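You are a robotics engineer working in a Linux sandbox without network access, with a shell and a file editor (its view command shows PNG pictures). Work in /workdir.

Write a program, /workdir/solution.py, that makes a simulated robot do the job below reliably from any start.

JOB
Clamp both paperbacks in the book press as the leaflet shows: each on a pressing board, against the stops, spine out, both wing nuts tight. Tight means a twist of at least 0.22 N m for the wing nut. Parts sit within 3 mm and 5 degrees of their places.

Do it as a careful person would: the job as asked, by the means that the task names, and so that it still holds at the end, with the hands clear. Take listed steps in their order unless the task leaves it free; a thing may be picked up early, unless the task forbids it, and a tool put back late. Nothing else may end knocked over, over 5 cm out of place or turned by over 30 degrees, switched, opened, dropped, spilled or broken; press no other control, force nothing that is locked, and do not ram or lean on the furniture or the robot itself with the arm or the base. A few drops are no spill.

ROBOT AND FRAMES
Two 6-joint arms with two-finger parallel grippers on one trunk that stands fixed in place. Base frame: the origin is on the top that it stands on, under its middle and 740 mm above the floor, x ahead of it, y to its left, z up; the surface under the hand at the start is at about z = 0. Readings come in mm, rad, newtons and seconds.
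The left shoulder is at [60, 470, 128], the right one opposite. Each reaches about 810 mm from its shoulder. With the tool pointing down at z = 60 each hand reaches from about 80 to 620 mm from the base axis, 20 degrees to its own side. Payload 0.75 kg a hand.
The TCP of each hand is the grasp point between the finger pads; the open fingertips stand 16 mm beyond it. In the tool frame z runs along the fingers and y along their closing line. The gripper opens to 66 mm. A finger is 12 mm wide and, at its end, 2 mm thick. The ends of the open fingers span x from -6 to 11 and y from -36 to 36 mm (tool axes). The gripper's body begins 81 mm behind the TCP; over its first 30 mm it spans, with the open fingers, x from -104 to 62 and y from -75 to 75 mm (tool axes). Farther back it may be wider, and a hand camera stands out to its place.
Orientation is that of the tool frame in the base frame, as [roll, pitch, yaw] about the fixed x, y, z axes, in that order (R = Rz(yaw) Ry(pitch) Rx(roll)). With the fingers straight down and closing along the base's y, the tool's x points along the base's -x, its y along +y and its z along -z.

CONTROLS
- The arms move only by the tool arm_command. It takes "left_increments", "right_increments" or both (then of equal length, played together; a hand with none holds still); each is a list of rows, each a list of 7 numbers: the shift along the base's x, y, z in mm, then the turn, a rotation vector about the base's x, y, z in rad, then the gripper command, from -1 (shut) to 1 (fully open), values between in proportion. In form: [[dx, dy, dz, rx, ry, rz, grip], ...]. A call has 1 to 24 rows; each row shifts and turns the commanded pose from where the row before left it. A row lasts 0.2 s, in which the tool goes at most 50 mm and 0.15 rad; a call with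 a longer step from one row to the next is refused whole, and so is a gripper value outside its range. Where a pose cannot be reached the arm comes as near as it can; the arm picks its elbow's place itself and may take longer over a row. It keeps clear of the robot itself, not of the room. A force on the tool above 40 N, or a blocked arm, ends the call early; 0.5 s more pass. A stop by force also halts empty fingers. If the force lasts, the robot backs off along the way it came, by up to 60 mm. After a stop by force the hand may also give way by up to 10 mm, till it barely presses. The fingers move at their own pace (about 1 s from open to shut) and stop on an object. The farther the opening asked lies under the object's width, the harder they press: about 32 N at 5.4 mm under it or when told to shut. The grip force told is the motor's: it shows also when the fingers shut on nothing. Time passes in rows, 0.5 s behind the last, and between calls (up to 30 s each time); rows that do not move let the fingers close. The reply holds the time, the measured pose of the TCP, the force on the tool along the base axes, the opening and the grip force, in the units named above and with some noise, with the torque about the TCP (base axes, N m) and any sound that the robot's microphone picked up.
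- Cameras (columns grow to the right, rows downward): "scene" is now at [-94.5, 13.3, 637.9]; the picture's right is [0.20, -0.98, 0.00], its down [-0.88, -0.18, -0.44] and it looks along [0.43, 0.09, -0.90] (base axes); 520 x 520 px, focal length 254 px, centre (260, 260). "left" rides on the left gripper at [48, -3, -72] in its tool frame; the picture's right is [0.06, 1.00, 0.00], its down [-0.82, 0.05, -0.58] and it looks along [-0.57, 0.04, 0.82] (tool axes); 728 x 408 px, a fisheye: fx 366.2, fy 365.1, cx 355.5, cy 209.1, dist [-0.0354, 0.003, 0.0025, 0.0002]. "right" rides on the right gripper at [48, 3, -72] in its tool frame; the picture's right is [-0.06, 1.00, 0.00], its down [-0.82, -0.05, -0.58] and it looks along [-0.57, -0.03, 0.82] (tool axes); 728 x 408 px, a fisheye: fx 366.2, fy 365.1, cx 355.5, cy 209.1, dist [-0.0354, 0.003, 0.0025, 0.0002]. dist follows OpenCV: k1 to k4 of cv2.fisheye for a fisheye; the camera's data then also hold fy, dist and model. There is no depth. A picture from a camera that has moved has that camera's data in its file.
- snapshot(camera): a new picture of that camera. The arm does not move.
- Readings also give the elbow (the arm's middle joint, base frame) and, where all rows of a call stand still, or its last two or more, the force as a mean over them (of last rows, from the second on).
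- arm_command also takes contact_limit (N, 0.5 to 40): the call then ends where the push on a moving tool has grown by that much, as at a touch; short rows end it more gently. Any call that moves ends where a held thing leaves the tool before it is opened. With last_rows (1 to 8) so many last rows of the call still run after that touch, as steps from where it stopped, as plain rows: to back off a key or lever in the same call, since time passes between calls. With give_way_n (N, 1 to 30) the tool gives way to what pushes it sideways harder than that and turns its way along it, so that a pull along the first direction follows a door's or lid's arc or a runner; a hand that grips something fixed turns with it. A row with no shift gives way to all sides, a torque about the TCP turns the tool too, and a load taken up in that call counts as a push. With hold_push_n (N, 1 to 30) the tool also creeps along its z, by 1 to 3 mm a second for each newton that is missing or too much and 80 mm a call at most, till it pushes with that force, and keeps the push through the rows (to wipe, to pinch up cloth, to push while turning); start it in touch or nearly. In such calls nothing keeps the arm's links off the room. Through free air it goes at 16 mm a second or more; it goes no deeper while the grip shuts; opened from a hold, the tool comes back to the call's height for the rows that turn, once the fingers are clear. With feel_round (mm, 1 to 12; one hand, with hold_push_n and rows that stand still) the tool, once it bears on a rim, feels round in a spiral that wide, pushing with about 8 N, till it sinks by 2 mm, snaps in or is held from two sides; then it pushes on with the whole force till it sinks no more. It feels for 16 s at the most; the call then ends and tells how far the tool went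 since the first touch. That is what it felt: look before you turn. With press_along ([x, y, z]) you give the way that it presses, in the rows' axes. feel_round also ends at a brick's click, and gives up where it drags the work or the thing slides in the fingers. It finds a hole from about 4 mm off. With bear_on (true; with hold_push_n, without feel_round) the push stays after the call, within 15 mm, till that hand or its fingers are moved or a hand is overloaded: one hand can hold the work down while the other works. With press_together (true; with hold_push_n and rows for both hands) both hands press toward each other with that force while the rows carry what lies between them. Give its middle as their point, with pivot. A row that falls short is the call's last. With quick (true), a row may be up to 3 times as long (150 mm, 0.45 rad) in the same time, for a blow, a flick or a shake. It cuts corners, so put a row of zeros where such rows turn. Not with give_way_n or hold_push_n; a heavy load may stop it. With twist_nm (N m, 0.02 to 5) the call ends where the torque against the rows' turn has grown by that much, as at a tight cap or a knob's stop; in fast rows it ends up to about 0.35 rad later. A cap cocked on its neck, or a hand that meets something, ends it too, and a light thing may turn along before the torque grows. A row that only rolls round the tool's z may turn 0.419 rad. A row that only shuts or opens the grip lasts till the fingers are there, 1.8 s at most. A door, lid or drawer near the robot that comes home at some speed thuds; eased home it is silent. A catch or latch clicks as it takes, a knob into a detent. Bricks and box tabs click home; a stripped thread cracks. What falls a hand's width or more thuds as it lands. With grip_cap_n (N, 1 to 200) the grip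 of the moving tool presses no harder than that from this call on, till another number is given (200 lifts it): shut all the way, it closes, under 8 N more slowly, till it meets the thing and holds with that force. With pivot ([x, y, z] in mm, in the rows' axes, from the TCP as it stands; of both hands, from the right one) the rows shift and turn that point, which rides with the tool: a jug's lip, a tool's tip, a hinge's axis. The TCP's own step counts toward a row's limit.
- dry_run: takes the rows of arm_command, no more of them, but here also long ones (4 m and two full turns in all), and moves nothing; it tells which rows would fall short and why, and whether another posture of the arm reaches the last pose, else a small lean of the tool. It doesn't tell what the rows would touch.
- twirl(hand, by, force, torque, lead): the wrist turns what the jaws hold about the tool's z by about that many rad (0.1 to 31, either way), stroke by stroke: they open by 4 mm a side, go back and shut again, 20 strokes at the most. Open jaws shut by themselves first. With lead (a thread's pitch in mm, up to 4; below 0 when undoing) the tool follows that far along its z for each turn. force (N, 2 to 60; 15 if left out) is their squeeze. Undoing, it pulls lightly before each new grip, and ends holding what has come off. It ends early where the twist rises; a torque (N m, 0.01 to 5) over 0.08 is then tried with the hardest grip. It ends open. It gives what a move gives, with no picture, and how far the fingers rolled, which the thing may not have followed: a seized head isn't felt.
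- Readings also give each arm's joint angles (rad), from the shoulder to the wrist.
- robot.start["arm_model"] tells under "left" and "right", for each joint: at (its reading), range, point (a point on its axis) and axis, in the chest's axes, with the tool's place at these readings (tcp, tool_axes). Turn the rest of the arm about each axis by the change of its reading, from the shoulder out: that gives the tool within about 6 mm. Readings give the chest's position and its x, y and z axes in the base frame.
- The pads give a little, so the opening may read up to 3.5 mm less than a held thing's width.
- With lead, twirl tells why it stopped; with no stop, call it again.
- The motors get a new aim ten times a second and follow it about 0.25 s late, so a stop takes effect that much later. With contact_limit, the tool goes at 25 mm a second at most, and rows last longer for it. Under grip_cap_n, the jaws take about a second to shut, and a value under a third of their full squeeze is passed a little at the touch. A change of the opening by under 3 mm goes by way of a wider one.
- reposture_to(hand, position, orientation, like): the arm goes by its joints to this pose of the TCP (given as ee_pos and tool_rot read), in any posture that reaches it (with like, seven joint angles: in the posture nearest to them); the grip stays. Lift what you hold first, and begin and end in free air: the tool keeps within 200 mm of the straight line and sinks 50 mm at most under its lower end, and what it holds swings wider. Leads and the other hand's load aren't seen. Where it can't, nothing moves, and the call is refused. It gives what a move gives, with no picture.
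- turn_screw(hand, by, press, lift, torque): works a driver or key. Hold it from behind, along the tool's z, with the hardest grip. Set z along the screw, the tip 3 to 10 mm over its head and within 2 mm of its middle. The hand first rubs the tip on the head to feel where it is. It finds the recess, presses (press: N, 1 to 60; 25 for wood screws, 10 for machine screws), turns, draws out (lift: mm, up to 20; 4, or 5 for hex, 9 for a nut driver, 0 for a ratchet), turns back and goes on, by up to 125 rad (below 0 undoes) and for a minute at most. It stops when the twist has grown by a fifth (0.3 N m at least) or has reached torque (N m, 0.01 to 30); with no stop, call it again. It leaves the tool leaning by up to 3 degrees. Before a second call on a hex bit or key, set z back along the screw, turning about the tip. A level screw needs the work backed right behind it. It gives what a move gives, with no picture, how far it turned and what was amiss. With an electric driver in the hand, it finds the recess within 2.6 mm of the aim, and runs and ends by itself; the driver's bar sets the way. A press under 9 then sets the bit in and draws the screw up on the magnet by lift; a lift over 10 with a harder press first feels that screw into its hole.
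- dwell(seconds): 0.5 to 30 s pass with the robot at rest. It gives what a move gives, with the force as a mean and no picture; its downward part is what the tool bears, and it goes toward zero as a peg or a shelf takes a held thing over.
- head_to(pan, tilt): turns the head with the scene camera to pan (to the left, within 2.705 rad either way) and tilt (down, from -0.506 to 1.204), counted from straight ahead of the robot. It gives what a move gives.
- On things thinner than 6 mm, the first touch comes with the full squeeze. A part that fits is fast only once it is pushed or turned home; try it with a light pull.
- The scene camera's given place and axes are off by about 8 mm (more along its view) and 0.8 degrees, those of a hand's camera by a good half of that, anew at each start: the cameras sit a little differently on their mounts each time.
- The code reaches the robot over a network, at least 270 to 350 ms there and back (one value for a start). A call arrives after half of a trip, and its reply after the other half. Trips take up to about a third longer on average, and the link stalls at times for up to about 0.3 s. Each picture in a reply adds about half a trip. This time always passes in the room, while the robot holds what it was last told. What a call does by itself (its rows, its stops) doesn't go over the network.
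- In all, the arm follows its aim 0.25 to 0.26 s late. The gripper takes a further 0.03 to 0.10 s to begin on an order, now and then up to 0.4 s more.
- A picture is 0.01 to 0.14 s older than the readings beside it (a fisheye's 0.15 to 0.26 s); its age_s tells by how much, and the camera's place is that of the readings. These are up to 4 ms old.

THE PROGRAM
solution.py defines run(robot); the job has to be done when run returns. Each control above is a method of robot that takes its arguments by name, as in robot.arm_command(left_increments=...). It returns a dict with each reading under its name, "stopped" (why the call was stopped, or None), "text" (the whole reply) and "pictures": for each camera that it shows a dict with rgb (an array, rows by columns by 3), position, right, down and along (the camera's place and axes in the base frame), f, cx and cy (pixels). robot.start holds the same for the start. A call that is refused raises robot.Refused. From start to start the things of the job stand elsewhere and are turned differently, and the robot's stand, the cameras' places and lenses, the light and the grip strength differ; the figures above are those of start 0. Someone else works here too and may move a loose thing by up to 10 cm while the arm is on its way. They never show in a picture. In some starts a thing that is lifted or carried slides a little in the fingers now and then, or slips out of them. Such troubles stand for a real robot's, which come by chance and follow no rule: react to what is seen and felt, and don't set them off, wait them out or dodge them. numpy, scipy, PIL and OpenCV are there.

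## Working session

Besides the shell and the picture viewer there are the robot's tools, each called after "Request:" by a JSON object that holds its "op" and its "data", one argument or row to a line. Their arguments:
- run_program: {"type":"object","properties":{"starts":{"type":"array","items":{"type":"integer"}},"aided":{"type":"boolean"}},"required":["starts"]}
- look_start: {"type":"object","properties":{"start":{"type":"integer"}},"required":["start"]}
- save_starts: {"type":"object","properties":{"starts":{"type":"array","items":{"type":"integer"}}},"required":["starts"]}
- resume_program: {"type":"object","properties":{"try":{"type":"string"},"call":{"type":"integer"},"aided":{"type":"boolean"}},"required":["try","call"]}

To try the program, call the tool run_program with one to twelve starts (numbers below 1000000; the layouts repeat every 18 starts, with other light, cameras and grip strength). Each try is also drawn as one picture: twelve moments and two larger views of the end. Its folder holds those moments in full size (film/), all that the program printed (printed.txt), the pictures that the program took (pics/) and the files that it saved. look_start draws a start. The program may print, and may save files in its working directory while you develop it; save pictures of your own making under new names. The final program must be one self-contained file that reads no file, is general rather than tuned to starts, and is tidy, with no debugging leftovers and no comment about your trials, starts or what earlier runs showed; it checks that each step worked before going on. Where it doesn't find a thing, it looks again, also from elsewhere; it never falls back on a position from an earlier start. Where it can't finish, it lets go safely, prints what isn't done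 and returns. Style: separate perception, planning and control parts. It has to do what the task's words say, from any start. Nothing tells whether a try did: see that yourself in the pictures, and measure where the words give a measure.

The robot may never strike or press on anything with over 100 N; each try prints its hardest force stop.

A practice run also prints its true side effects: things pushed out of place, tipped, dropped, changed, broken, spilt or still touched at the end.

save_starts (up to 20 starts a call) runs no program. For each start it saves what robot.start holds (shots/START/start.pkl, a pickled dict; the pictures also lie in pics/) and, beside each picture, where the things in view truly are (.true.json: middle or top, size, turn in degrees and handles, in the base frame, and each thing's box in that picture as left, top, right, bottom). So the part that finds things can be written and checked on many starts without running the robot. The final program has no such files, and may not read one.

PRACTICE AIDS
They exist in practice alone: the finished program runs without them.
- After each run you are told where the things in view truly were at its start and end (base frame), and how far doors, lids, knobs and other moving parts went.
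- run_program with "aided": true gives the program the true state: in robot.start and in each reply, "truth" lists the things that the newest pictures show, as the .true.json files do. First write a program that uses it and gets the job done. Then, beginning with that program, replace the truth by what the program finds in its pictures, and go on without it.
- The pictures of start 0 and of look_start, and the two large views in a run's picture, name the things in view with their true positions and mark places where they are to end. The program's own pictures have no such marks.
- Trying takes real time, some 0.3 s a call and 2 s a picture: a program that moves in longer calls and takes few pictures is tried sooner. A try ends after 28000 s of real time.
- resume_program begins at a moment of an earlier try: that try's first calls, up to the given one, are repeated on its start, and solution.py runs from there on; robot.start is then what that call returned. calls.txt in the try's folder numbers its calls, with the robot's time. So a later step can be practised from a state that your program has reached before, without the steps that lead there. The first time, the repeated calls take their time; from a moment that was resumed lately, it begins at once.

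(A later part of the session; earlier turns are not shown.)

```bash
cd /workdir; cat src/j_skills.py src/k_job.py dev/dbg.py dev/x7.py
```

```text
# ============================================================================
# Control: finding, taking and setting down things
# ============================================================================

def require(condition, complaint):
    if not condition:
        raise Trouble(complaint)


class Handler:
    """Knows the things on the table and gets any of them into a hand that can put it in its place."""

    def __init__(self, robot):
        self.link = Link(robot)
        self.world = World({hand: Drive(self.link, hand) for hand in HANDS})
        self.eyes, self.router = Eyes(self.link, self.world), Router(self.world)
        self.planner = Planner(self.world, self.router)
        self.hands = {hand: Hand(hand, self.world, self.router) for hand in HANDS}
        self.press, self.leaflet = Thing("press", press_shape(), [shift(0, 0, 0)]), Thing("leaflet", leaflet_shape())
        self.boards, self.nuts = [make_board(), make_board()], [make_nut(), make_nut()]
        self.books, self.platen = [make_book("green"), make_book("pink")], make_platen()
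        self.kinds = [[self.press], self.boards, self.books[:1], self.books[1:], [self.platen], self.nuts]
        self.grasps = {}

    def use(self, name):
        """Gives a hand the room to work in."""
        self.hands[HANDS[name == "left"]].park()
        return self.hands[name]

    def park(self):
        for hand in self.hands.values():
            hand.park()

    def scan(self, pan=0.0, tilt=1.0):
        """Brings all loose things up to date from a scene picture, with the hands out of the way."""
        world = self.world
        self.park()
        self.link.call("head_to", pan=pan, tilt=tilt)
        picture = self.eyes.picture("scene")
        for kind in self.kinds:
            for thing in kind:
                loose = thing in world.values and thing not in world.carrier
                if loose and not self.eyes.see(picture, thing) and thing is not self.press:
                    world.forget(thing)
            self.eyes.find(picture, kind)
        leaflet = find_leaflet(picture, world.camera("scene", picture))
        if leaflet is not None:
            world.place(self.leaflet, leaflet, 10, 3)
        return picture

    def search(self, thing):
        """Looks round with the head, then with the hands, till the thing is known."""
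        for pan, tilt in ((0.0, 1.0), (0.5, 1.0), (-0.5, 1.0), (0.0, 1.2)):
            if thing not in self.world.values:
                self.scan(pan, tilt)
        for x, y in itertools.product((400, 200, 560), (-280, -80, 120, 340)):
            if thing not in self.world.values and self.view(HANDS[y < 0], np.array([x, y, 0]), 330):
                self.eyes.find(self.eyes.picture(HANDS[y < 0]), next(kind for kind in self.kinds if thing in kind))
        require(thing in self.world.values, f"the {thing.name} isn't to be seen")

    def view(self, name, point, distance, unlike=()):
        """Aims a hand's camera at a point, if it can."""
        tool = self.planner.viewpoint(name, point, distance, unlike)
        if tool is not None:
            hand = self.use(name)
            hand.drive.open_to(Drive.OPEN)
            hand.travel(tool)
        return tool is not None

    def calibrate(self):
        """Finds each arm's and camera's errors by looking at the press from several sides."""
        world, press = self.world, self.press
        for name in HANDS:
            self.eyes.check_fingers(name)
        self.search(press)
        world.place(press, levelled(world.pose(press), 0), (30, 30, 0.4), (0.15, 0.15, 5))
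        for name in HANDS:
            views, seen = [], 0
            while seen < 3:
                require(len(views) < 6 and self.view(name, carry(world.pose(press), 60 * Z), 290, views),
                        f"the {name} hand's camera doesn't see the press")
                views.append(world.tool(name))
                seen += self.eyes.look(name, press)

    def fetch(self, thing, targets, grasps=None):
        """Takes a thing so that a hand can bring it to one of the targets; returns the hand and that target."""
        world, grasps = self.world, grasps or thing.grasps
        for _ in range(8):
            self.search(thing)
            leg = self.planner.next_leg(thing, targets(), grasps)
            if leg is None:
                bare = self.eyes.bare_table(self.scan())
                self.search(thing)
                leg = self.planner.next_leg(thing, targets(), grasps, self.handover_places(thing, bare))
            require(leg, f"no hand can bring the {thing.name} to its place")
            hand = self.use(leg.hand)
            if world.holder(thing) or self.take(hand, thing, leg.grasp):
                if leg.final:
                    return hand, leg.stop.poses[0]
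                self.set_down(hand, leg.stop.poses[0])
        raise Trouble(f"the {thing.name} doesn't stay where it was")

    def handover_places(self, thing, bare):
        places = self.planner.free_places(thing, bare)
        if thing in self.nuts and self.world.carrier.get(self.platen) is self.press:
            handle = self.world.pose(self.platen)
            places += [stop_at(handle @ flat(x, 0, HANDLE_TOP, yaw), 2 * Planner.REGRASP, 24)
                       for x in (-35, 0, 35) for yaw in np.arange(0, 360, 15) * DEG]
        return places

    def take(self, hand, thing, grasp):
        """Grasps and lifts a thing; gives up if it is found far from where the grasp was planned."""
        world, planned = self.world, self.world.pose(thing)
        hand.drive.open_to(grasp.opening)
        for back in (110, 45):
            hand.travel(world.pose(thing) @ grasp.pose @ shift(-back * Z))
            if not self.eyes.look(hand.name, thing):
                world.forget(thing)
                return False
            distance, angle = separation(planned, world.pose(thing))
            if distance > 35 or angle > 0.35:
                return False
        hand.settle(world.pose(thing) @ grasp.pose @ shift(-24 * Z), 2.0, 2)
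        require(self.eyes.look(hand.name, thing), f"the {thing.name} is out of sight")
        hand.settle(world.pose(thing) @ grasp.pose, 1.2, 3)
        hand.drive.open_to(0)
        require(abs(hand.drive.gap - grasp.width + 1) < 3.5, f"the fingers missed the {thing.name}")
        in_tool = inverse(hand.pose) @ world.pose(thing)
        in_tool = shift(-carry(in_tool, grasp.pose[:3, 3])[1] * Y) @ in_tool
        world.place(thing, in_tool, 1.5, 2.0, hand.name)
        self.grasps[hand.name] = grasp
        hand.lift(40, pace=8.0)
        self.check_hold(hand)
        return True

    def check_hold(self, hand, *others, besides=()):
        """Makes sure that a hand still has its thing, and sees how it lies in the fingers."""
        thing = self.world.held(hand.name)
        require(hand.drive.gap > self.grasps[hand.name].width - 5, f"the {thing.name} slipped out")
        return self.eyes.look(hand.name, thing, *others, besides=besides)

    def set_down(self, hand, pose):
        """Stands the held thing on what is below this pose."""
        hand.travel(hand.holding_at(shift(40 * Z) @ pose))
        self.check_hold(hand)
        hand.settle(hand.holding_at(shift(8 * Z) @ pose), 1.5, 3)
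        hand.glide(hand.holding_at(shift(-1.5 * Z) @ pose), pace=3.0, touching=True)
        thing = self.let_go(hand)
        self.world.place(thing, shift(*(self.world.pose(thing) - pose)[:2, 3], 0) @ pose, (2, 2, 0.7), (0.7, 0.7, 3))
        hand.withdraw(40)
        if not self.eyes.look(hand.name, thing):
            self.world.forget(thing)

    def let_go(self, hand):
        thing = self.world.held(hand.name)
        self.world.place(thing, self.world.pose(thing), 3, 3)
        hand.drive.open_to(self.grasps[hand.name].opening)
        return thing


# ============================================================================
# The job
# ============================================================================

class Job(Handler):
    """The leaflet's steps."""

    def in_press(self, thing):
        return inverse(self.world.pose(self.press)) @ self.world.pose(thing)

    def on_press(self, hand, pose):
        """The tool pose that brings the held thing to a pose in the press's frame."""
        return hand.holding_at(self.world.pose(self.press) @ pose)

    def stow(self, thing, pose=None):
        """Takes a thing to lie in the press from now on."""
        self.world.place(thing, self.in_press(thing) if pose is None else pose, (1.5, 1.5, 1), 1, self.press)

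    def fit_plate(self, plate, height):
        """Threads a board or the platen on both studs and lowers it to this height."""
        hand, seat = self.fetch(plate, lambda: plate_stops(self.world.pose(self.press), height))
        yaw = np.pi * round(yaw_of(inverse(self.world.pose(self.press)) @ seat) / np.pi)

        def goal(level, x=0.0, y=0.0, twist=0.0):
            return self.on_press(hand, flat(x, y, level, yaw + twist))

        def hole_levels():
            return carry(self.in_press(plate), [-STUD_X * X, STUD_X * X])[:, 2]

        hand.travel(goal(STUD_TOP + 35))
        require(self.check_hold(hand, self.press), "the press is out of sight")
        for level in (12, 4):
            hand.settle(goal(STUD_TOP + level), 1.5 if level > 5 else 0.7)
            self.check_hold(hand, self.press)
        hand.settle(goal(STUD_TOP + 2), 0.6)
        reached, stuck = STUD_TOP + 1.5, 0
        while reached > height + 2.5:
            require(stuck < 6, f"the {plate.name} sticks on the studs")
            snag = next((snag for snag in (STUD_TOP, THREAD_END) if reached > snag - 3), -np.inf)
            if stuck or reached < snag + 7:
                level = max(min(reached - 3, snag - 4.5 if reached < snag + 7 else np.inf), height - 1)
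                hand.trace([goal(*point) for point in wiggle(reached, level, min(1.3 + 0.4 * stuck, 2.5))])
            else:
                level = max(snag + 3, reached - 26, height - 1)
                hand.glide(goal(level), pace=4.0, touching=True)
            self.check_hold(hand, besides=[self.press])
            state(hand, goal(level), 'lower %.0f' % level); log('holes', hole_levels(), tw(self.in_press(plate)))
            stuck = stuck + 1 if hole_levels().max() > level + (2.2 if reached < snag + 7 else 5) else 0
            reached = hole_levels().max()
        self.let_go(hand)
        self.stow(plate, flat(0, 0, height, yaw))
        hand.lift(STUD_TOP + 35 - hand.pose[2, 3] + FINGERTIP)
        require(self.eyes.look(hand.name, plate, besides=[self.press]), f"the {plate.name} is out of sight")
        log('seated', tw(self.in_press(plate)))
        require(np.abs(hole_levels() - height).max() < 2.5, f"the {plate.name} doesn't lie flat")

    def lay_book(self, book, height):
        """Stands a book on its fore edge on the board and lets the spine down on the lower finger."""
        hand, pose = self.fetch(book, lambda: book_stops(self.world.pose(self.press), book, height))
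        tilt = angle_between(pose[:3, 2], Z)
        tilted = book_tilted(book, height, tilt)
        hand.travel(self.on_press(hand, shift(35 * Z) @ tilted @ shift(-70 * Y)))
        self.check_hold(hand, self.press)
        self.eyes.look("scene", besides=[book, self.press])
        hand.settle(self.on_press(hand, shift(18 * Z) @ tilted @ shift(-25 * Y)), 2.0, 2)
        self.check_hold(hand, self.press)
        hand.settle(self.on_press(hand, shift(6 * Z) @ tilted), 0.8)
        self.check_hold(hand, self.press)
        hand.settle(self.on_press(hand, shift(4 * Z) @ tilted), 0.6)
        hand.glide(self.on_press(hand, shift(-1.5 * Z) @ tilted), pace=2.0, touching=True)
        state(hand, self.on_press(hand, tilted), 'stood'); log('book', tw(inverse(tilted) @ self.in_press(book)))
        start, closed, press = hand.pose, hand.drive.gap, self.world.pose(self.press)
        edge = np.array([0, -BOOK_WIDTH / 2, book.shape.bounds[0, 2]])
        self.world.forget(book)
        self.stow(book, book_tilted(book, height, 0))
        hand.drive.open_to(Drive.OPEN)
        spread_by = (Drive.OPEN - closed) / 2
        support = carry(press @ tilted, edge - spread_by * Z)
        arc = np.linspace(tilt - np.arctan2(spread_by, BOOK_WIDTH), -3 / BOOK_WIDTH, 6)
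        poses = [shift(carry(press @ book_tilted(book, height, angle), edge) - support) @ start for angle in arc]
        hand.glide(*poses, pace=4.0, touching=True)
        state(hand, poses[-1], 'lowered')
        hand.glide(shift(-30 * press[:3, 1]) @ poses[-1], pace=6.0)
        hand.withdraw(50)
        self.world.doubt(book, self.world.upright(book, (3, 4, 0), (0, 0, 3)))
        self.eyes.look(hand.name, book, besides=[self.press])
        log('laid', tw(inverse(book_seat(book, height)) @ self.in_press(book)))

    def push_book(self, book, height):
        """Pushes a book's spine with both fingertips till the fore edge lies against the stops."""
        seat = book_seat(book, height)

        def misfit():
            return to_twist(inverse(seat) @ self.in_press(book))

        for extra in (2.0, 3.5, 5.0):
            press, short = self.world.pose(self.press), max(-misfit()[1], 0) + 30 * abs(misfit()[5])
            name, tools = self.planner.choose(spine_pushes(press @ seat, short + 12, extra), [book])
            require(name, f"no hand reaches the spine of the {book.name}")
            hand, (start, end) = self.use(name), inverse(press) @ np.array(tools)
            hand.drive.open_to(Drive.OPEN)
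            hand.travel(press @ shift(0, -15, 60) @ start)
            require(self.eyes.look(name, book, self.press), f"the {book.name} is out of sight")
            log('before push', tw(inverse(seat) @ self.in_press(book)))
            press = self.world.pose(self.press)
            hand.settle(press @ start, 1.5, 2)
            hand.glide(press @ end, pace=3.0, touching=True)
            state(hand, press @ end, 'pushed')
            hand.glide(press @ shift(-12 * Y) @ end, press @ shift(0, -25, 50) @ end)
            self.world.values[book] = shift(misfit()[0] * X) @ seat
            self.world.doubt(book, self.world.upright(book, (2, 2, 0), (0, 0, 2)))
            seen = self.eyes.look(name, book, self.press)
            log('after push', tw(inverse(seat) @ self.in_press(book)))
            if seen and misfit()[1] > -1.0 and abs(misfit()[5]) < 1.5 * DEG:
                return
        raise Trouble(f"the {book.name} doesn't come to the stops")


import time,pickle
np.set_printoptions(suppress=True,precision=1,linewidth=190)
_log=open('log.txt','w');_t0=time.time();_S={}
def log(*a):
    print('[%3d]'%_S.get('n',0),*a,file=_log);_log.flush()
def tw(T): return to_twist(T)*[1,1,1,1/DEG,1/DEG,1/DEG]
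_call=Link.call
def _c(self,control,**k):
    r=_call(self,control,**k);_S['n']=_S.get('n',0)+1;_S['link']=self
    if r.get('stopped'): log('STOPPED',control,r['stopped'])
    for w in('thud','click','crack','sound'):
        if w in r.get('text',''): log('SOUND',[l for l in r['text'].split('\n') if w in l]);break
    if r.get('truth'): _S.setdefault('truth',{}).update({n:[t for t in r['truth'] if t['name']==n] for n in{t['name'] for t in r['truth']}})
    return r
Link.call=_c
def truth(name):
    return [(t['centre'],t['yaw'],t['tilt']) for t in _S.get('truth',{}).get(name,[])]
_pic=Eyes.picture
def _p(self,name,**k):
    p=_pic(self,name,**k);p.n=_S['n'];p.over=p.data['rgb'][:,:,::-1].copy();return p
Eyes.picture=_p
def _draw(p,shape,T,col,screens=()):
    s=Sighting(p,shape,T,screens)
    for x in s.pixels[s.clear]: cv2.circle(p.over,tuple((x*8).round().astype(int)),6,col,-1,cv2.LINE_AA,3)
    cv2.imwrite('ov_%04d_%s.jpg'%(p.n,p.name),p.over[::-1,::-1] if p.name!='scene' else p.over,[1,88])
_match=match
def match(picture,shape,expected,cov,screens=()):
    f=_match(picture,shape,expected,cov,screens);_S.setdefault('fits',[]).append(f);return f
_see=Eyes.see
def _s(self,p,thing,**k):
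    w=self.world;rel=w.relation(p.name,p,thing);P0=w.pose(thing);_S['fits']=[];sc=self.screens(p,[thing]);cov=w.covariance.copy()
    f=_see(self,p,thing,**k);g=f or _S['fits'][0]
    c2=w.covariance;w.covariance=cov;chi=w.weigh(g,rel)[2];w.covariance=c2
    _draw(p,thing.shape,g.pose,(0,0,255) if f else (255,0,255),sc)
    P=w.pose(thing);mid=shift(thing.shape.bounds.mean(0))
    log(' see',p.name,thing.name,'OK' if f else 'FAIL',' '.join('(%d %.2f %.2f)'%(x.count,x.share,x.contrast) for x in _S['fits']),'chi %.0f'%chi,'d',tw(inverse(rel[0]@mid)@g.pose@mid),'at',(P@mid)[:3,3],'yaw %.1f'%(yaw_of(P)/DEG),'up',P[:3,2]/DEG,('held %s'%tw(_S['job'].grasps[w.holder(thing)].pose@w.values[thing]) if w.holder(thing) else ''))
    return f
Eyes.see=_s
def state(h,goal=None,tag=''):
    d=h.drive;P=h.pose
    log(tag,h.name,'at',P[:3,3],('err %s %s'%(P[:3,3]-goal[:3,3],rotation_of(P@inverse(goal))/DEG) if goal is not None else ''),'F',d.read('contact_force'),'T',np.array2string(d.read('torque'),precision=2),'gap',d.gap,d.read('grasp_force'))
def calib(w):
    for h in HANDS: log(h,'off',w.values[h,'offsets']/DEG,'sd',np.sqrt(np.diag(w.covariance)[w.slots[h,'offsets']])/DEG,'mount',tw(inverse(MOUNTS[h])@w.values[h,'mount']),'slack',tw(w.values[h,'slack']))
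    log('scene',tw(w.values['scene']))

_leg=Planner.next_leg
def _l(self,thing,targets,grasps,between=()):
    t=time.process_time();r=_leg(self,thing,targets,grasps,between)
    log('PLAN',thing.name,'places',len(between),'%.1fs'%(time.process_time()-t),r and (r.hand,'grasp',[i for i,g in enumerate(thing.grasps) if g is r.grasp],'final' if r.final else 'via',tw(r.stop.poses[0])))
    return r
Planner.next_leg=_l
def everything(j): return [j.press,j.leaflet]+j.boards+j.books+[j.platen]+j.nuts
def save(j,tag):
    E=everything(j);k=lambda x:E.index(x) if isinstance(x,Thing) else x;w=j.world
    d=dict(values={k(a):v for a,v in w.values.items()},slots={k(a):v for a,v in w.slots.items()},cov=w.covariance,carrier={k(a):k(b) for a,b in w.carrier.items()},last=w.last,
      drives={h:(x.aim,x.sag,x.opening) for h,x in w.drives.items()},readings={a:v for a,v in j.link.readings.items() if a!='truth'},white=j.eyes.white,grasps={h:tuple(g) for h,g in j.grasps.items()},n=_S['n'],extra=_S.get('extra'))
    pickle.dump(d,open('%s.pkl'%tag,'wb'));log('SAVED',tag,'call',_S['n'])
def load(robot,path):
    d=pickle.load(open(path,'rb'))
    class R:
        start={**d['readings'],**{k:v for k,v in robot.start.items() if k!='pictures'},'pictures':pickle.load(open('/workdir/shots/0/start.pkl','rb'))['pictures']}
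        def __getattr__(s,n): return getattr(robot,n)
    j=Job(R());E=everything(j);k=lambda x:E[x] if isinstance(x,int) else x;w=j.world
    w.values={k(a):v for a,v in d['values'].items()};w.slots={k(a):v for a,v in d['slots'].items()};w.covariance=d['cov'];w.carrier={k(a):k(b) for a,b in d['carrier'].items()};w.last=d['last']
    for h,x in w.drives.items():
        x.aim,x.sag,x.opening=d['drives'][h];log(h,'joint diff',(x.joints-np.array(d['readings'][h+'_joint angles'])[x.arm.used])*1000)
    j.eyes.white=d['white'];j.grasps={h:Grasp(*g) for h,g in d['grasps'].items()};_S['n']=d['n'];_S['job']=j;_S['extra']=d.get('extra')
    return j
import traceback
def run(robot):
    j=_S['job']=Job(robot)
    try:
        j.calibrate();calib(j.world);save(j,'cal');level=BED
        for i in range(2):
            j.fit_plate(j.boards[i],level);level+=BOARD_THICK;save(j,'board%d'%i)
            j.lay_book(j.books[i],level);j.push_book(j.books[i],level);level+=2*j.books[i].shape.bounds[1,2];save(j,'book%d'%i)
        j.fit_plate(j.platen,level);save(j,'platen');calib(j.world)
    except Exception:
        log(traceback.format_exc());print(traceback.format_exc()[-400:])
```

```bash
cd /workdir; cat src/c_vision.py
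```

```text
# ============================================================================
# Perception: matching shapes with pictures
# ============================================================================

# A colour runs from pale to deep in log(red / green) and log(blue / green), against the table's,
# within a width; then come the middle and the width of its log(brightness).
COLOURS = {
    "blue": ((-0.20, 0.28), (-0.60, 0.55), 0.08, -0.7, 1.6),
    "green": ((-0.28, -0.27), (-0.42, -0.45), 0.13, -0.7, 1.6),
    "pink": ((0.24, 0.07), (0.42, 0.12), 0.075, -0.5, 1.6),
    "board": ((0.21, -0.34), (0.30, -0.50), 0.08, -0.1, 0.6),
    "brass": ((0.22, -0.9), (0.50, -1.9), 0.2, -0.9, 1.8),
    "finger": ((0.0, 0.0), (0.0, 0.1), 0.3, -2.2, 0.9),
    "table": ((0.01, -0.01), (-0.02, 0.04), 0.06, -0.1, 0.38),
}


def log_colours(rgb):
    red, green, blue = np.moveaxis(np.log(cv2.GaussianBlur(np.float32(rgb), (0, 0), 0.6) + 4), 2, 0)
    return np.dstack([red - green, blue - green, green])


def table_colour(rgb):
    """The commonest bright and nearly grey colour."""
    colours = log_colours(rgb)[::3, ::3].reshape(-1, 3)
    colours = colours[np.abs(colours[:, :2]).max(1) < 0.25]
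    return np.median(colours[colours[:, 2] >= np.percentile(colours[:, 2], 75)], axis=0)


class Picture:
    """A camera picture with its lens."""

    def __init__(self, data, white):
        self.data, self.image = data, np.float32(data["rgb"])
        self.colours = log_colours(data["rgb"]) - white
        self.focal = np.array([data["f"], data.get("fy", data["f"])])
        self.centre = np.array([data["cx"], data["cy"]])
        rows, columns = np.indices(self.image.shape[:2])
        self.clear = np.float32(np.hypot(columns - self.centre[0], rows - self.centre[1]) < 375)
        self.clear[:4] = self.clear[-4:] = self.clear[:, :4] = self.clear[:, -4:] = 0
        self.memory = {}

    @property
    def given_pose(self):
        u, _, vt = np.linalg.svd(np.column_stack([self.data[axis] for axis in ("right", "down", "along")]))
        return from_axes(*(u @ vt).T, self.data["position"])

    def stretch(self, angle):
        return np.polyval([*self.data["dist"][::-1], 1], angle ** 2)

    def project(self, points):
        if "dist" in self.data:
            off = np.hypot(points[..., 0], points[..., 1]) + 1e-9
            angle = np.minimum(np.arctan2(off, points[..., 2]), 1.7)
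            scale = angle * self.stretch(angle) / off
        else:
            scale = 1 / np.maximum(points[..., 2], 1)
        return points[..., :2] * scale[..., None] * self.focal + self.centre

    def ray(self, pixel):
        plane = (pixel - self.centre) / self.focal
        off = np.linalg.norm(plane)
        angle = np.arctan(off)
        for _ in range(8 if "dist" in self.data else 0):
            angle = off / self.stretch(angle)
        return np.append(np.sin(angle) * unit(plane), np.cos(angle))

    @staticmethod
    def sample(image, pixels):
        layout = pixels.shape[:-1] + image.shape[2:]
        if not pixels.size:
            return np.zeros(layout)
        return cv2.remap(image, np.float32(pixels).reshape(len(pixels), -1, 2), None, cv2.INTER_LINEAR).reshape(layout)

    def cover(self, points):
        """Leaves out what lies behind the convex body with these corners."""
        pairs = np.array(list(itertools.combinations(points, 2)))
        between = np.linspace(pairs[:, 0], pairs[:, 1], 5).reshape(-1, 3)
        outline = cv2.convexHull(np.int32(np.round(self.project(between))))
        cv2.fillConvexPoly(self.clear, outline, 0)
        cv2.polylines(self.clear, [outline], True, 0, 9)

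    def tint(self, colour):
        """How well each pixel has this colour, from 0 to 1."""
        if colour not in self.memory:
            pale, deep, width, brightness, latitude = COLOURS[colour]
            off, run = self.colours[..., :2] - pale, np.subtract(deep, pale)
            off -= np.clip(off @ run / (run @ run), 0, 1)[..., None] * run
            distance = (off ** 2).sum(2) / width ** 2 + ((self.colours[..., 2] - brightness) / latitude) ** 2
            self.memory[colour] = np.float32(1 / (1 + (distance / 1.6) ** 3))
        return self.memory[colour]

    def slopes(self, colour, blur):
        """The colour's gradient at a scale, 1 on a clean border, and whether the pixel counts."""
        if (colour, blur) not in self.memory:
            weight, smooth = (cv2.GaussianBlur(layer, (0, 0), blur) for layer in (self.clear, self.tint(colour) * self.clear))
            down, across = np.gradient(smooth / np.maximum(weight, 0.02))
            layers = np.dstack([2.5 * blur * across, 2.5 * blur * down, np.ones_like(down)])
            self.memory[colour, blur] = np.float32(layers * self.clear[..., None])
        return self.memory[colour, blur]


def screened(points, eye, boxes, slack):
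    """Which points lie behind one of the boxes, as seen from the eye."""
    way = eye - points
    way = np.where(np.abs(way) < 1e-9, 1e-9, way)[:, None]
    a, b = (boxes[:, 0] + slack - points[:, None]) / way, (boxes[:, 1] - slack - points[:, None]) / way
    enter, leave = np.minimum(a, b).max(2), np.maximum(a, b).min(2)
    return ((enter < leave) & (leave > 0) & (enter < 1)).any(1)


class Sighting:
    """The edges that a shape shows at a pose in the camera's frame, and how they move with it."""

    def __init__(self, picture, shape, pose, screens=(), outline_only=False):
        self.picture, self.shape, self.pose = picture, shape, pose
        eye, edges = inverse(pose)[:3, 3], shape.edges
        view = unit(eye - edges[:, :3])
        one, other = (edges[:, 6:9] * view).sum(1), (edges[:, 9:12] * view).sum(1)
        outline = one * other < 0
        keep = np.where(edges[:, 12] > 0, outline, np.maximum(one, other) > 0.05)
        outline &= edges[:, 13] > 0
        keep &= outline | (not outline_only)
        keep[keep] = ~screened(edges[keep, :3], eye, shape.boxes, 0.4)
        for screen, place in screens:
            there = inverse(place)
            keep[keep] = ~screened(carry(there @ pose, edges[keep, :3]), there[:3, 3], screen.boxes, 0.2)
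        edges, self.outline = edges[keep], outline[keep]
        nudges = [shift(0, 0, 0)] + [from_twist(step) for step in np.diag([1e-2] * 3 + [1e-4] * 3)]
        self.pixels, *moved = picture.project(np.array([carry(pose @ nudge, edges[:, :3]) for nudge in nudges]))
        self.motion = np.stack(moved - self.pixels, axis=2) / ([1e-2] * 3 + [1e-4] * 3)
        self.along = unit((self.motion[..., :3] * edges[:, None, 3:6]).sum(2))
        outward = (self.motion[..., :3] * (edges[:, None, 6:9] + edges[:, None, 9:12])).sum(2)
        self.normals = self.along[:, ::-1] * (1, -1)
        self.normals *= np.where((self.normals * outward).sum(1) < 0, -1, 1)[:, None]
        self.rates = (self.motion * self.normals[..., None]).sum(1)
        self.clear = picture.sample(picture.clear, self.pixels) > 0.9

    def contrast(self, twists, blur):
        """For each twist, the evidence that the colour ends at the outline."""
        chosen = np.flatnonzero(self.outline)[::self.outline.sum() // 110 + 1]
        moves = (np.float32(twists) @ np.float32(self.motion[chosen].reshape(-1, 6).T)).reshape(len(twists), -1, 2)
        slopes = self.picture.sample(self.picture.slopes(self.shape.colour, blur), moves + np.float32(self.pixels[chosen]))
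        weights = np.column_stack([-self.normals[chosen], np.full(len(chosen), -0.1)])
        return slopes.reshape(len(twists), -1) @ np.float32(weights.ravel()) / max(len(chosen), 1)

    def offsets(self, reach):
        """For each edge sample, how far off the likeliest edge lies in the picture, and its strength."""
        places = np.arange(-2 * reach - 1, 2 * reach + 1.1, 0.5)
        lines = self.pixels[:, None] + places[:, None] * self.normals[:, None]
        profile = sum(self.picture.sample(self.picture.image, lines + side * self.along[:, None]) for side in (-1.5, 0, 1.5)) / 3
        steep = np.linalg.norm(profile[:, 2:] - profile[:, :-2], axis=2)
        before, here, after, places = steep[:, :-2], steep[:, 1:-1], steep[:, 2:], places[2:-2]
        peaks = (here >= before) & (here > after) & (self.picture.sample(self.picture.clear, lines[:, 2:-2]) > 0.9)
        merit = peaks * here / (here + 25) * np.exp(-0.5 * (places / reach) ** 2)
        best = np.arange(len(merit)), merit.argmax(1)
        bend = np.minimum(before[best] - 2 * here[best] + after[best], -1e-6)
        offsets = places[best[1]] + 0.5 * np.clip(0.5 * (before[best] - after[best]) / bend, -1, 1)
        return offsets, np.clip((here[best] - 3) / 12, 0, 1) * (merit[best] > 0) * self.clear


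def search(picture, shape, pose, covariance, screens=(), count=2400):
    """The pose within the covariance whose outline follows the shape's colour best."""
    generator = np.random.default_rng(0)
    sighting = Sighting(picture, shape, pose, screens, True)
    if len(sighting.pixels) < 6:
        return -1.0, pose
    root = np.linalg.cholesky(covariance)
    span = np.sqrt(((sighting.rates @ root) ** 2).sum(1).mean())
    size = np.sqrt(np.abs(np.linalg.det(np.cov(sighting.pixels.T)))) ** 0.5
    best, scale = np.zeros((1, 6)), 1.0
    while True:
        blur = 2 ** int(np.log2(np.clip(min(span * scale, size) / 2.5, 1, 16)))
        draws = best[generator.integers(len(best), size=count)] + scale * generator.normal(size=(count, 6))
        draws = np.vstack([best, draws])
        merit = sighting.contrast(draws @ root.T, blur) - 0.003 * (draws ** 2).sum(1)
        best = draws[np.argsort(-merit)[:max(4, count // 100)]]
        if span * scale < 2.5:
            return merit.max(), pose @ from_twist(root @ best[0])
        scale /= 2


class Fit:
    """A shape's pose refined on the picture's edges, with what the picture says about it."""

    def __init__(self, picture, shape, pose, expected, covariance, screens=(), reaches=(4, 3, 2, 2, 1.5, 1.5, 1.2)):
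        stiffness = np.linalg.inv(covariance)
        for reach in reaches:
            sighting = Sighting(picture, shape, pose, screens)
            offsets, strength = sighting.offsets(reach)
            pull, step = stiffness @ to_twist(inverse(pose) @ expected), np.zeros(6)
            strength = strength * 2.5 * min(1, 80 / max(strength.sum(), 1))
            for _ in range(4):
                misses = offsets - sighting.rates @ step
                weights = strength / (1 + (2 * misses / reach) ** 2) ** 2
                self.information = sighting.rates.T @ (sighting.rates * weights[:, None])
                step = np.linalg.solve(self.information + stiffness, sighting.rates.T @ (weights * offsets) + pull)
            pose = pose @ from_twist(step)
        self.pose, self.gradient = pose, sighting.rates.T @ (weights * (offsets - sighting.rates @ step))
        self.count = int(sighting.clear.sum())
        self.share = ((np.abs(misses) < 1) & (strength > 0.2 * strength.max(initial=1e-6))).sum() / max(self.count, 1)
        self.contrast = 0.0
        border = sighting.outline & sighting.clear
        if shape.colour and border.any():
            inside, outside = (picture.sample(picture.tint(shape.colour), sighting.pixels[border] + side * sighting.normals[border])
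                               for side in (-1.8, 1.8))
            self.contrast = float((inside - outside).mean())
        self.merit = self.share * self.contrast
        self.good = self.count >= 20 and self.share > 0.55 and self.contrast > 0.12


def match(picture, shape, expected, covariance, screens=()):
    """Finds a shape about its expected pose in the camera's frame."""
    _, pose = search(picture, shape, expected, covariance, screens)
    _, pose = search(picture, shape, pose, covariance / 16, screens, 800)
    return Fit(picture, shape, pose, expected, covariance, screens)


def blobs(picture, camera, shape, height, most):
    """Places at a height over the table where the picture has much of a shape's colour."""
    size = np.sort(np.ptp(shape.bounds, axis=0))[1] * picture.focal[0] / (camera[2, 3] * 1.3)
    density = cv2.GaussianBlur(picture.tint(shape.colour) * picture.clear, (0, 0), max(1.5, size / 3))
    window = np.ones((2 * int(size / 2) + 5,) * 2)
    peaks = np.argwhere((density == cv2.dilate(density, window)) & (density > 0.06))
    places = []
    for row, column in peaks[np.argsort(-density[tuple(peaks.T)])]:
        ray = camera[:3, :3] @ picture.ray(np.array([column, row]))
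        place = camera[:3, 3] + ray * (height - camera[2, 3]) / min(ray[2], -1e-3)
        if 40 < place[0] < 760 and abs(place[1]) < 680:
            places.append(place)
    return places[:most]


def discover(picture, camera, shape, rests, screens=(), most=8):
    """Fits of a shape that lies anywhere in view in one of these resting poses, the best first."""
    middle, trials = shape.bounds.mean(0), []
    size = np.linalg.norm(np.ptp(shape.bounds, axis=0))
    for rest in rests:
        centre = carry(rest, middle)
        doubt = spread((size / 10, size / 10, 4), (1, 1, 7), inverse(rest) @ shift(centre))
        for place, yaw in itertools.product(blobs(picture, camera, shape, centre[2], most), np.arange(0, 360, 20) * DEG):
            pose = inverse(camera) @ shift(place) @ turn(yaw * Z) @ shift(-centre) @ rest
            trials.append((*search(picture, shape, pose, doubt, screens, 250), doubt))
    fits, tried = [], []
    for _, pose, doubt in sorted(trials, key=lambda trial: -trial[0]):
        gaps = [separation(pose, other) for other in tried]
        if len(tried) < 12 and all(distance > size / 8 or angle > 0.5 for distance, angle in gaps):
            tried.append(pose)
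            fits.append(match(picture, shape, pose, doubt / 2, screens))
    return sorted(fits, key=lambda fit: -fit.merit)


def title_first(picture, pose):
    """A book's pose in the camera's frame, turned over if the title on its spine isn't at the -x end."""
    spine = np.array([[(end * x, -BOOK_WIDTH / 2, z) for x in range(8, 53, 2) for z in (-2, 0, 2)] for end in (-1, 1)])
    busy = picture.sample(np.float32(picture.colours[..., 2]), picture.project(carry(pose, spine))).std(1)
    return pose if busy[0] > busy[1] else pose @ turn(np.pi * Y)


def find_leaflet(picture, camera):
    """The pose of a sheet with three rows of three dark drawings, or None."""
    brightness = np.float32(picture.colours[..., 2])
    darkness = cv2.morphologyEx(brightness, cv2.MORPH_BLACKHAT, np.ones((25, 25)))
    ink = cv2.GaussianBlur(np.clip(darkness / 0.4, 0, 1), (0, 0), 1.5)
    places = np.array(list(itertools.product(range(300, 800, 8), range(-500, 500, 8), [0])))
    marks = np.vstack([leaflet_marks(0, 0), leaflet_marks(-52, -22), leaflet_marks(52, -22)])
    best, found = 0.62, None
    for yaw in np.arange(-150, -29, 5) * DEG:
        points = carry(inverse(camera), places[:, None] + carry(turn(yaw * Z), marks))
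        seen = picture.sample(ink, picture.project(points))
        merit = seen[:, :9].mean(1) - seen[:, 9:].mean(1)
        if merit.max() > best:
            best, found = merit.max(), flat(*places[merit.argmax()], yaw)
    return found
```

```bash
cd /workdir; cat src/e_world.py src/e2_eyes.py dev/mock.py dev/mock_extra.py
```

```text
# ============================================================================
# Perception: one estimate of the things and of the arms' and cameras' errors
# ============================================================================

class World:
    """A Kalman filter over poses. Each error is a twist in the frame of its own pose.

    A hand's true pose is that of its joint readings plus constant offsets, moved by
    a slack that changes as the arm moves. The pose of a thing that a hand or the press
    carries is kept in the carrier's frame.
    """

    SLACK = spread(1.2, 0.3)
    PICTURE = spread(0.15, 0.12)

    def __init__(self, drives):
        self.drives, self.values, self.slots, self.covariance = drives, {}, {}, np.zeros((0, 0))
        self.carrier, self.last = {}, {}
        self.put("scene", np.eye(4), spread((8, 8, 14), 0.9))
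        for hand, drive in drives.items():
            self.put((hand, "offsets"), np.zeros(6), np.diag(np.array([0.8, 1.0, 1.2, 2.2, 2.0, 3.0]) * DEG) ** 2)
            self.put((hand, "slack"), np.eye(4), self.SLACK)
            self.put((hand, "mount"), MOUNTS[hand], spread(4.5, 0.5))
            self.last[hand] = drive.arm.tool(drive.joints)

    @property
    def things(self):
        return [key for key in self.values if isinstance(key, Thing)]

    def put(self, key, value, covariance):
        """Sets a value afresh, with no ties to the others."""
        if key not in self.slots:
            self.slots[key] = slice(len(self.covariance), len(self.covariance) + 6)
            self.covariance = np.pad(self.covariance, (0, 6))
        slot = self.slots[key]
        self.covariance[slot] = self.covariance[:, slot] = 0
        self.values[key], self.covariance[slot, slot] = value, covariance

    def doubt(self, key, covariance):
        self.covariance[self.slots[key], self.slots[key]] += covariance

    def upright(self, thing, mm, degrees):
        """A covariance along and about the base's axes at a thing's middle, in the thing's frame."""
        pose = self.pose(thing)
        return spread(mm, degrees, inverse(pose) @ shift(carry(pose, thing.shape.bounds.mean(0))))

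    def catch_up(self):
        """Lets the slack of each hand fade and renew with the way that it has gone."""
        for hand, drive in self.drives.items():
            now, key = drive.arm.tool(drive.joints), (hand, "slack")
            distance, angle = separation(now, self.last[hand])
            kept = np.exp(-distance / 120 - angle / 0.6)
            self.values[key], self.last[hand] = from_twist(kept * to_twist(self.values[key])), now
            self.covariance[self.slots[key]] *= kept
            self.covariance[:, self.slots[key]] *= kept
            self.doubt(key, (1 - kept ** 2) * self.SLACK + (distance > 0) * spread(0.25, 0.05))

    def tool(self, hand):
        self.catch_up()
        drive = self.drives[hand]
        return drive.arm.tool(drive.joints + self.values[hand, "offsets"]) @ self.values[hand, "slack"]

    def joints_for(self, hand, poses):
        """The joint readings at which the tool truly has these poses, and the reach left over."""
        joints, spare = self.drives[hand].arm.solve(np.asarray(poses) @ inverse(self.values[hand, "slack"]))
        return joints - self.values[hand, "offsets"], spare

    def pose(self, thing):
        """Where a thing, or the tool of a named hand, is in the base frame."""
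        if thing in HANDS:
            return self.tool(thing)
        return self.pose(self.carrier[thing]) @ self.values[thing] if thing in self.carrier else self.values[thing]

    def held(self, hand):
        return next((thing for thing, carrier in self.carrier.items() if carrier == hand), None)

    def holder(self, thing):
        return self.carrier[thing] if self.carrier.get(thing) in HANDS else None

    def place(self, thing, pose, mm, degrees, carrier=None):
        """Takes a thing to be at a pose in the base frame, or in that of its carrier."""
        self.carrier.pop(thing, None)
        if carrier:
            self.carrier[thing] = carrier
        self.put(thing, pose, np.zeros((6, 6)))
        self.doubt(thing, self.upright(thing, mm, degrees))

    def forget(self, thing):
        self.carrier.pop(thing, None)
        self.values.pop(thing, None)

    def effect(self, key, pose):
        """How the errors move a pose whose own error has this key, as base-frame twists."""
        rates = np.zeros((6, len(self.covariance)))
        rates[:, self.slots[key]] = adjoint(pose)
        return rates

    def effects(self, thing):
        """How all errors move a thing or a named hand's tool."""
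        if thing in HANDS:
            drive, rates = self.drives[thing], self.effect((thing, "slack"), self.tool(thing))
            rates[:, self.slots[thing, "offsets"]] = drive.arm.screws(drive.joints + self.values[thing, "offsets"])
            return rates
        return self.effect(thing, self.pose(thing)) + (self.effects(self.carrier[thing]) if thing in self.carrier else 0)

    def camera(self, name, picture):
        if name == "scene":
            return picture.given_pose @ self.values[name]
        return self.tool(name) @ self.values[name, "mount"]

    def relation(self, name, picture, thing):
        """A thing's pose in a camera's frame, and how the errors move it in its own frame."""
        camera, pose = self.camera(name, picture), self.pose(thing)
        rates = self.effect(name, camera) if name == "scene" else self.effect((name, "mount"), camera) + self.effects(name)
        return inverse(camera) @ pose, adjoint(inverse(pose)) @ (self.effects(thing) - rates)

    def weigh(self, fit, relation):
        """The fit's pull on the errors, its gain, and how unlikely it is."""
        expected, rates = relation
        prior = rates @ self.covariance @ rates.T + self.PICTURE
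        gain = np.linalg.inv(np.eye(6) + fit.information @ prior)
        pull = gain @ (fit.information @ to_twist(inverse(expected) @ fit.pose) + fit.gradient)
        return pull, gain @ fit.information, pull @ prior @ pull

    def absorb(self, fit, name, picture, thing):
        """Takes in the fit of a thing, or of a named hand's fingers."""
        total = np.zeros(len(self.covariance))
        for _ in range(3):
            expected, rates = self.relation(name, picture, thing)
            pull, gain, _ = self.weigh(fit, (expected, rates))
            step = self.covariance @ rates.T @ (pull + gain @ rates @ total) - total
            total += step
            for key, value in self.values.items():
                part = step[self.slots[key]]
                self.values[key] = value + part if value.ndim == 1 else value @ from_twist(part)
        shared = self.covariance @ rates.T
        self.covariance -= shared @ gain @ shared.T
        self.covariance = (self.covariance + self.covariance.T) / 2


class Eyes:
    """Takes pictures and keeps the world's estimate up with them."""

    def __init__(self, link, world):
        self.link, self.world = link, world
        pictures = link.readings["pictures"]
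        self.white = {name: table_colour(data["rgb"]) for name, data in pictures.items()}

    def picture(self, name, mask=True):
        picture = Picture(self.link.call("snapshot", camera=name)["pictures"][name], self.white[name])
        picture.name = name
        if mask and name in HANDS:
            for side in (-1, 1):
                corners = on_finger(FINGER, self.world.drives[name].gap, side)
                picture.cover(carry(inverse(self.world.values[name, "mount"]), corners))
        return picture

    def screens(self, picture, but=()):
        """What may hide a thing from the camera, with poses in the camera's frame."""
        world = self.world
        solids = [(thing.shape, world.pose(thing)) for thing in world.things if thing not in but]
        solids += [(hand_shape(round(drive.gap)), world.tool(hand)) for hand, drive in world.drives.items() if hand != picture.name]
        camera = inverse(world.camera(picture.name, picture))
        return [(shape, camera @ pose) for shape, pose in solids]

    def check_fingers(self, hand):
        """Finds where the camera sits on a hand from the outline of the open fingers."""
        picture = self.picture(hand, mask=False)
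        expected, rates = self.world.relation(hand, picture, hand)
        doubt = 2 * rates @ self.world.covariance @ rates.T + spread(0.3, 0.2)
        fit = match(picture, fingers_shape(self.world.drives[hand].gap), expected, doubt)
        if fit.share > 0.7:
            self.world.absorb(fit, hand, picture, hand)
        return fit.share > 0.7

    def taken(self, thing, pose):
        """Whether another thing of the same kind is known to be at this pose."""
        return any(clearance(thing.shape, pose, other.shape, self.world.pose(other)) < -1
                   or np.linalg.norm((pose - self.world.pose(other))[:3, 3]) < 12
                   for other in self.world.things if other is not thing and other.name == thing.name)

    def see(self, picture, thing, roving=True):
        """Looks for a thing about where it should be; if roving, also where it may have got to."""
        world, screens = self.world, self.screens(picture, [thing])
        expected, rates = relation = world.relation(picture.name, picture, thing)
        doubt = 2 * rates @ world.covariance @ rates.T + spread(0.5, 0.4)
        if world.holder(thing):
            leeway = spread((4, 1, 4), (2, 10, 2), inverse(world.values[thing]))
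        elif thing in world.carrier:
            leeway = world.upright(thing, (6, 6, 4), (3, 3, 4))
        else:
            leeway = world.upright(thing, (40, 40, 4), (2.5, 2.5, 15))
        fit = match(picture, thing.shape, expected, doubt, screens)
        if roving and (fit.share < 0.75 or not fit.good or world.weigh(fit, relation)[2] > 30):
            wider = match(picture, thing.shape, expected, doubt + leeway, screens)
            if wider.good and wider.count > fit.count / 2 and (wider.share > fit.share + 0.08 or not fit.good):
                fit = wider
        if not fit.good or self.taken(thing, world.camera(picture.name, picture) @ fit.pose):
            return None
        if world.weigh(fit, relation)[2] > 30:
            if not roving:
                return None
            world.doubt(thing, leeway)
        world.absorb(fit, picture.name, picture, thing)
        return fit

    def look(self, name, *things, besides=()):
        """Takes a picture and tells whether the things are all seen in it; others are used if they show."""
        picture = self.picture(name)
        seen = [self.see(picture, thing) for thing in things]
        for thing in besides:
            self.see(picture, thing, roving=False)
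        return all(seen)

    def find(self, picture, things):
        """Searches the whole picture for things of one kind that aren't known."""
        world, missing = self.world, [thing for thing in things if thing not in self.world.values]
        if not missing:
            return
        camera, shape, screens = world.camera(picture.name, picture), things[0].shape, self.screens(picture)
        for fit in discover(picture, camera, shape, [shift(10 * Z) @ rest for rest in things[0].rests], screens):
            if missing and fit.good and fit.share > 0.7 and not self.taken(missing[0], camera @ fit.pose):
                thing, pose = missing.pop(0), title_first(picture, fit.pose) if shape.colour in BOOK_THICK else fit.pose
                world.place(thing, camera @ pose, (40, 40, 11), (3, 3, 10))
                world.absorb(Fit(picture, shape, pose, pose, spread(8, 4), screens), picture.name, picture, thing)

    def bare_table(self, picture):
        """A test of where this scene picture shows nothing but the table, with room round it."""
        bare = cv2.medianBlur(np.uint8(picture.tint("table") > 0.3), 3)
        bare, camera = np.float32(cv2.erode(bare, np.ones((15, 15)))), inverse(self.world.camera("scene", picture))
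        return lambda points: picture.sample(bare, picture.project(carry(camera, points))) > 0.5


import sys;args=sys.argv[1:];__name__='x'
exec(open('/workdir/dev/plan_test.py').read())
VERB=args and args[0]=='-v'
if VERB:
    args=args[1:]
    def log(*a): print(*a)
class Mock:
    Refused=Exception
    def __init__(s,k):
        s.start=pickle.load(open(f'/workdir/shots/{k}/start.pkl','rb'));s.r={a:b for a,b in s.start.items() if a!='pictures'};s.k=k;s.rows=0;s.calls=0
        s.arm={h:Kinematics(s.r['arm_model'][h],s.r['chest position']) for h in HANDS}
        s.T={h:s.arm[h].tool(np.array(s.r[h+'_joint angles'])[s.arm[h].used]) for h in HANDS}
    def arm_command(s,**k):
        s.calls+=1
        for h in HANDS:
            rows=k.get(h+'_increments',[]);assert len(rows)<=24
            for r in rows:
                s.rows+=1;assert np.linalg.norm(r[:3])<=50 and np.linalg.norm(r[3:6])<=.419,r
                T=turn(r[3:6])@s.T[h];T[:3,3]=s.T[h][:3,3]+r[:3];s.T[h]=T
                q,sp=s.arm[h].solve(T)
                if sp<0 or s.arm[h].room(q)<0: print('  OUT OF REACH',h,sp,q,sys._getframe(5).f_code.co_name)
                s.r[h+'_joint angles']=list(np.insert(q,2,0));g=33*(r[6]+1)
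                if g<1:
                    j=_S['job'];w=j.world;th=w.held(h)
                    g=j.grasps[h].width if th else min([(np.dot((1,60),separation(w.pose(t)@x.pose,T)),x.width) for t in w.things for x in t.grasps])[1]
                s.r[h+'_finger_gap']=g
        return dict(s.r)
    def head_to(s,**k): return dict(s.r)
    def dwell(s,**k): return dict(s.r)
    def snapshot(s,camera): s.calls+=1;return dict(stopped=None,pictures=s.start['pictures'])
Drive.BAND=Drive.BAND*1e-6
class FP:
    def __init__(s,n): s.name=n;s.given_pose=np.eye(4)
Eyes.picture=lambda s,n,**k:(s.link.call('snapshot',camera=n),FP(n))[1];Eyes.see=lambda s,p,t,**k:True;Eyes.check_fingers=lambda s,h:True
def _f(s,p,things):
    j=_S['job'];E=everything(j)
    for t in things:
        if t not in s.world.values: s.world.place(t,_S['w0'].values[_S['E0'][E.index(t)]],1,1)
Eyes.find=_f
def find_leaflet(p,c): return _S['w0'].values[_S['E0'][1]]
def save(*a):pass
if os.path.exists('/workdir/dev/mock_extra.py'): exec(open('/workdir/dev/mock_extra.py').read())
for k in map(int,args):
    j0,bare=make(k);_S['w0']=j0.world;_S['E0']=everything(j0);Eyes.bare_table=lambda s,p:bare
    m=Mock(k);t=time.time();run(m);print('start',k,'calls',m.calls,'rows',m.rows,'%.0fs'%(time.time()-t),flush=True)
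_route=Router.route
def _r(s,hand,goal,**k):
    r=_route(s,hand,goal,**k)
    if r is None:
        d=s.world.drives[hand];end=s.world.joints_for(hand,goal)[0];print(' start',d.joints/DEG,'end',end/DEG,goal[:3,3])
        obs=s.obstacles(beside=hand);names=[t.name for t in s.world.things if not s.world.holder(t)]+['hand','fore','mast']
        for h in(0,260,380):
            up,down=s.raised(hand,s.world.tool(hand),h),s.raised(hand,goal,h)[::-1];path=np.vstack([up,np.linspace(up[-1],down[0],30),down]);o=''
            for q in path[::4]:
                L=s.limbs(hand,q,d.gap,s.load(hand));c=[(clearance(*l,*ob),i,n) for i,l in enumerate(L) for ob,n in zip(obs,names)]+[(lowest(*l)-25,i,'floor') for i,l in enumerate(L)]
                c=min(c);o+=' %d:%d%s'%(c[0],c[1],c[2][:3]) if c[0]<26 else ' .'
            print('  ',h,'jump %.2f %.2f'%(np.abs(np.diff(up,axis=0)).max(),np.abs(np.diff(down,axis=0)).max()),o)
    return r
Router.route=_r
```

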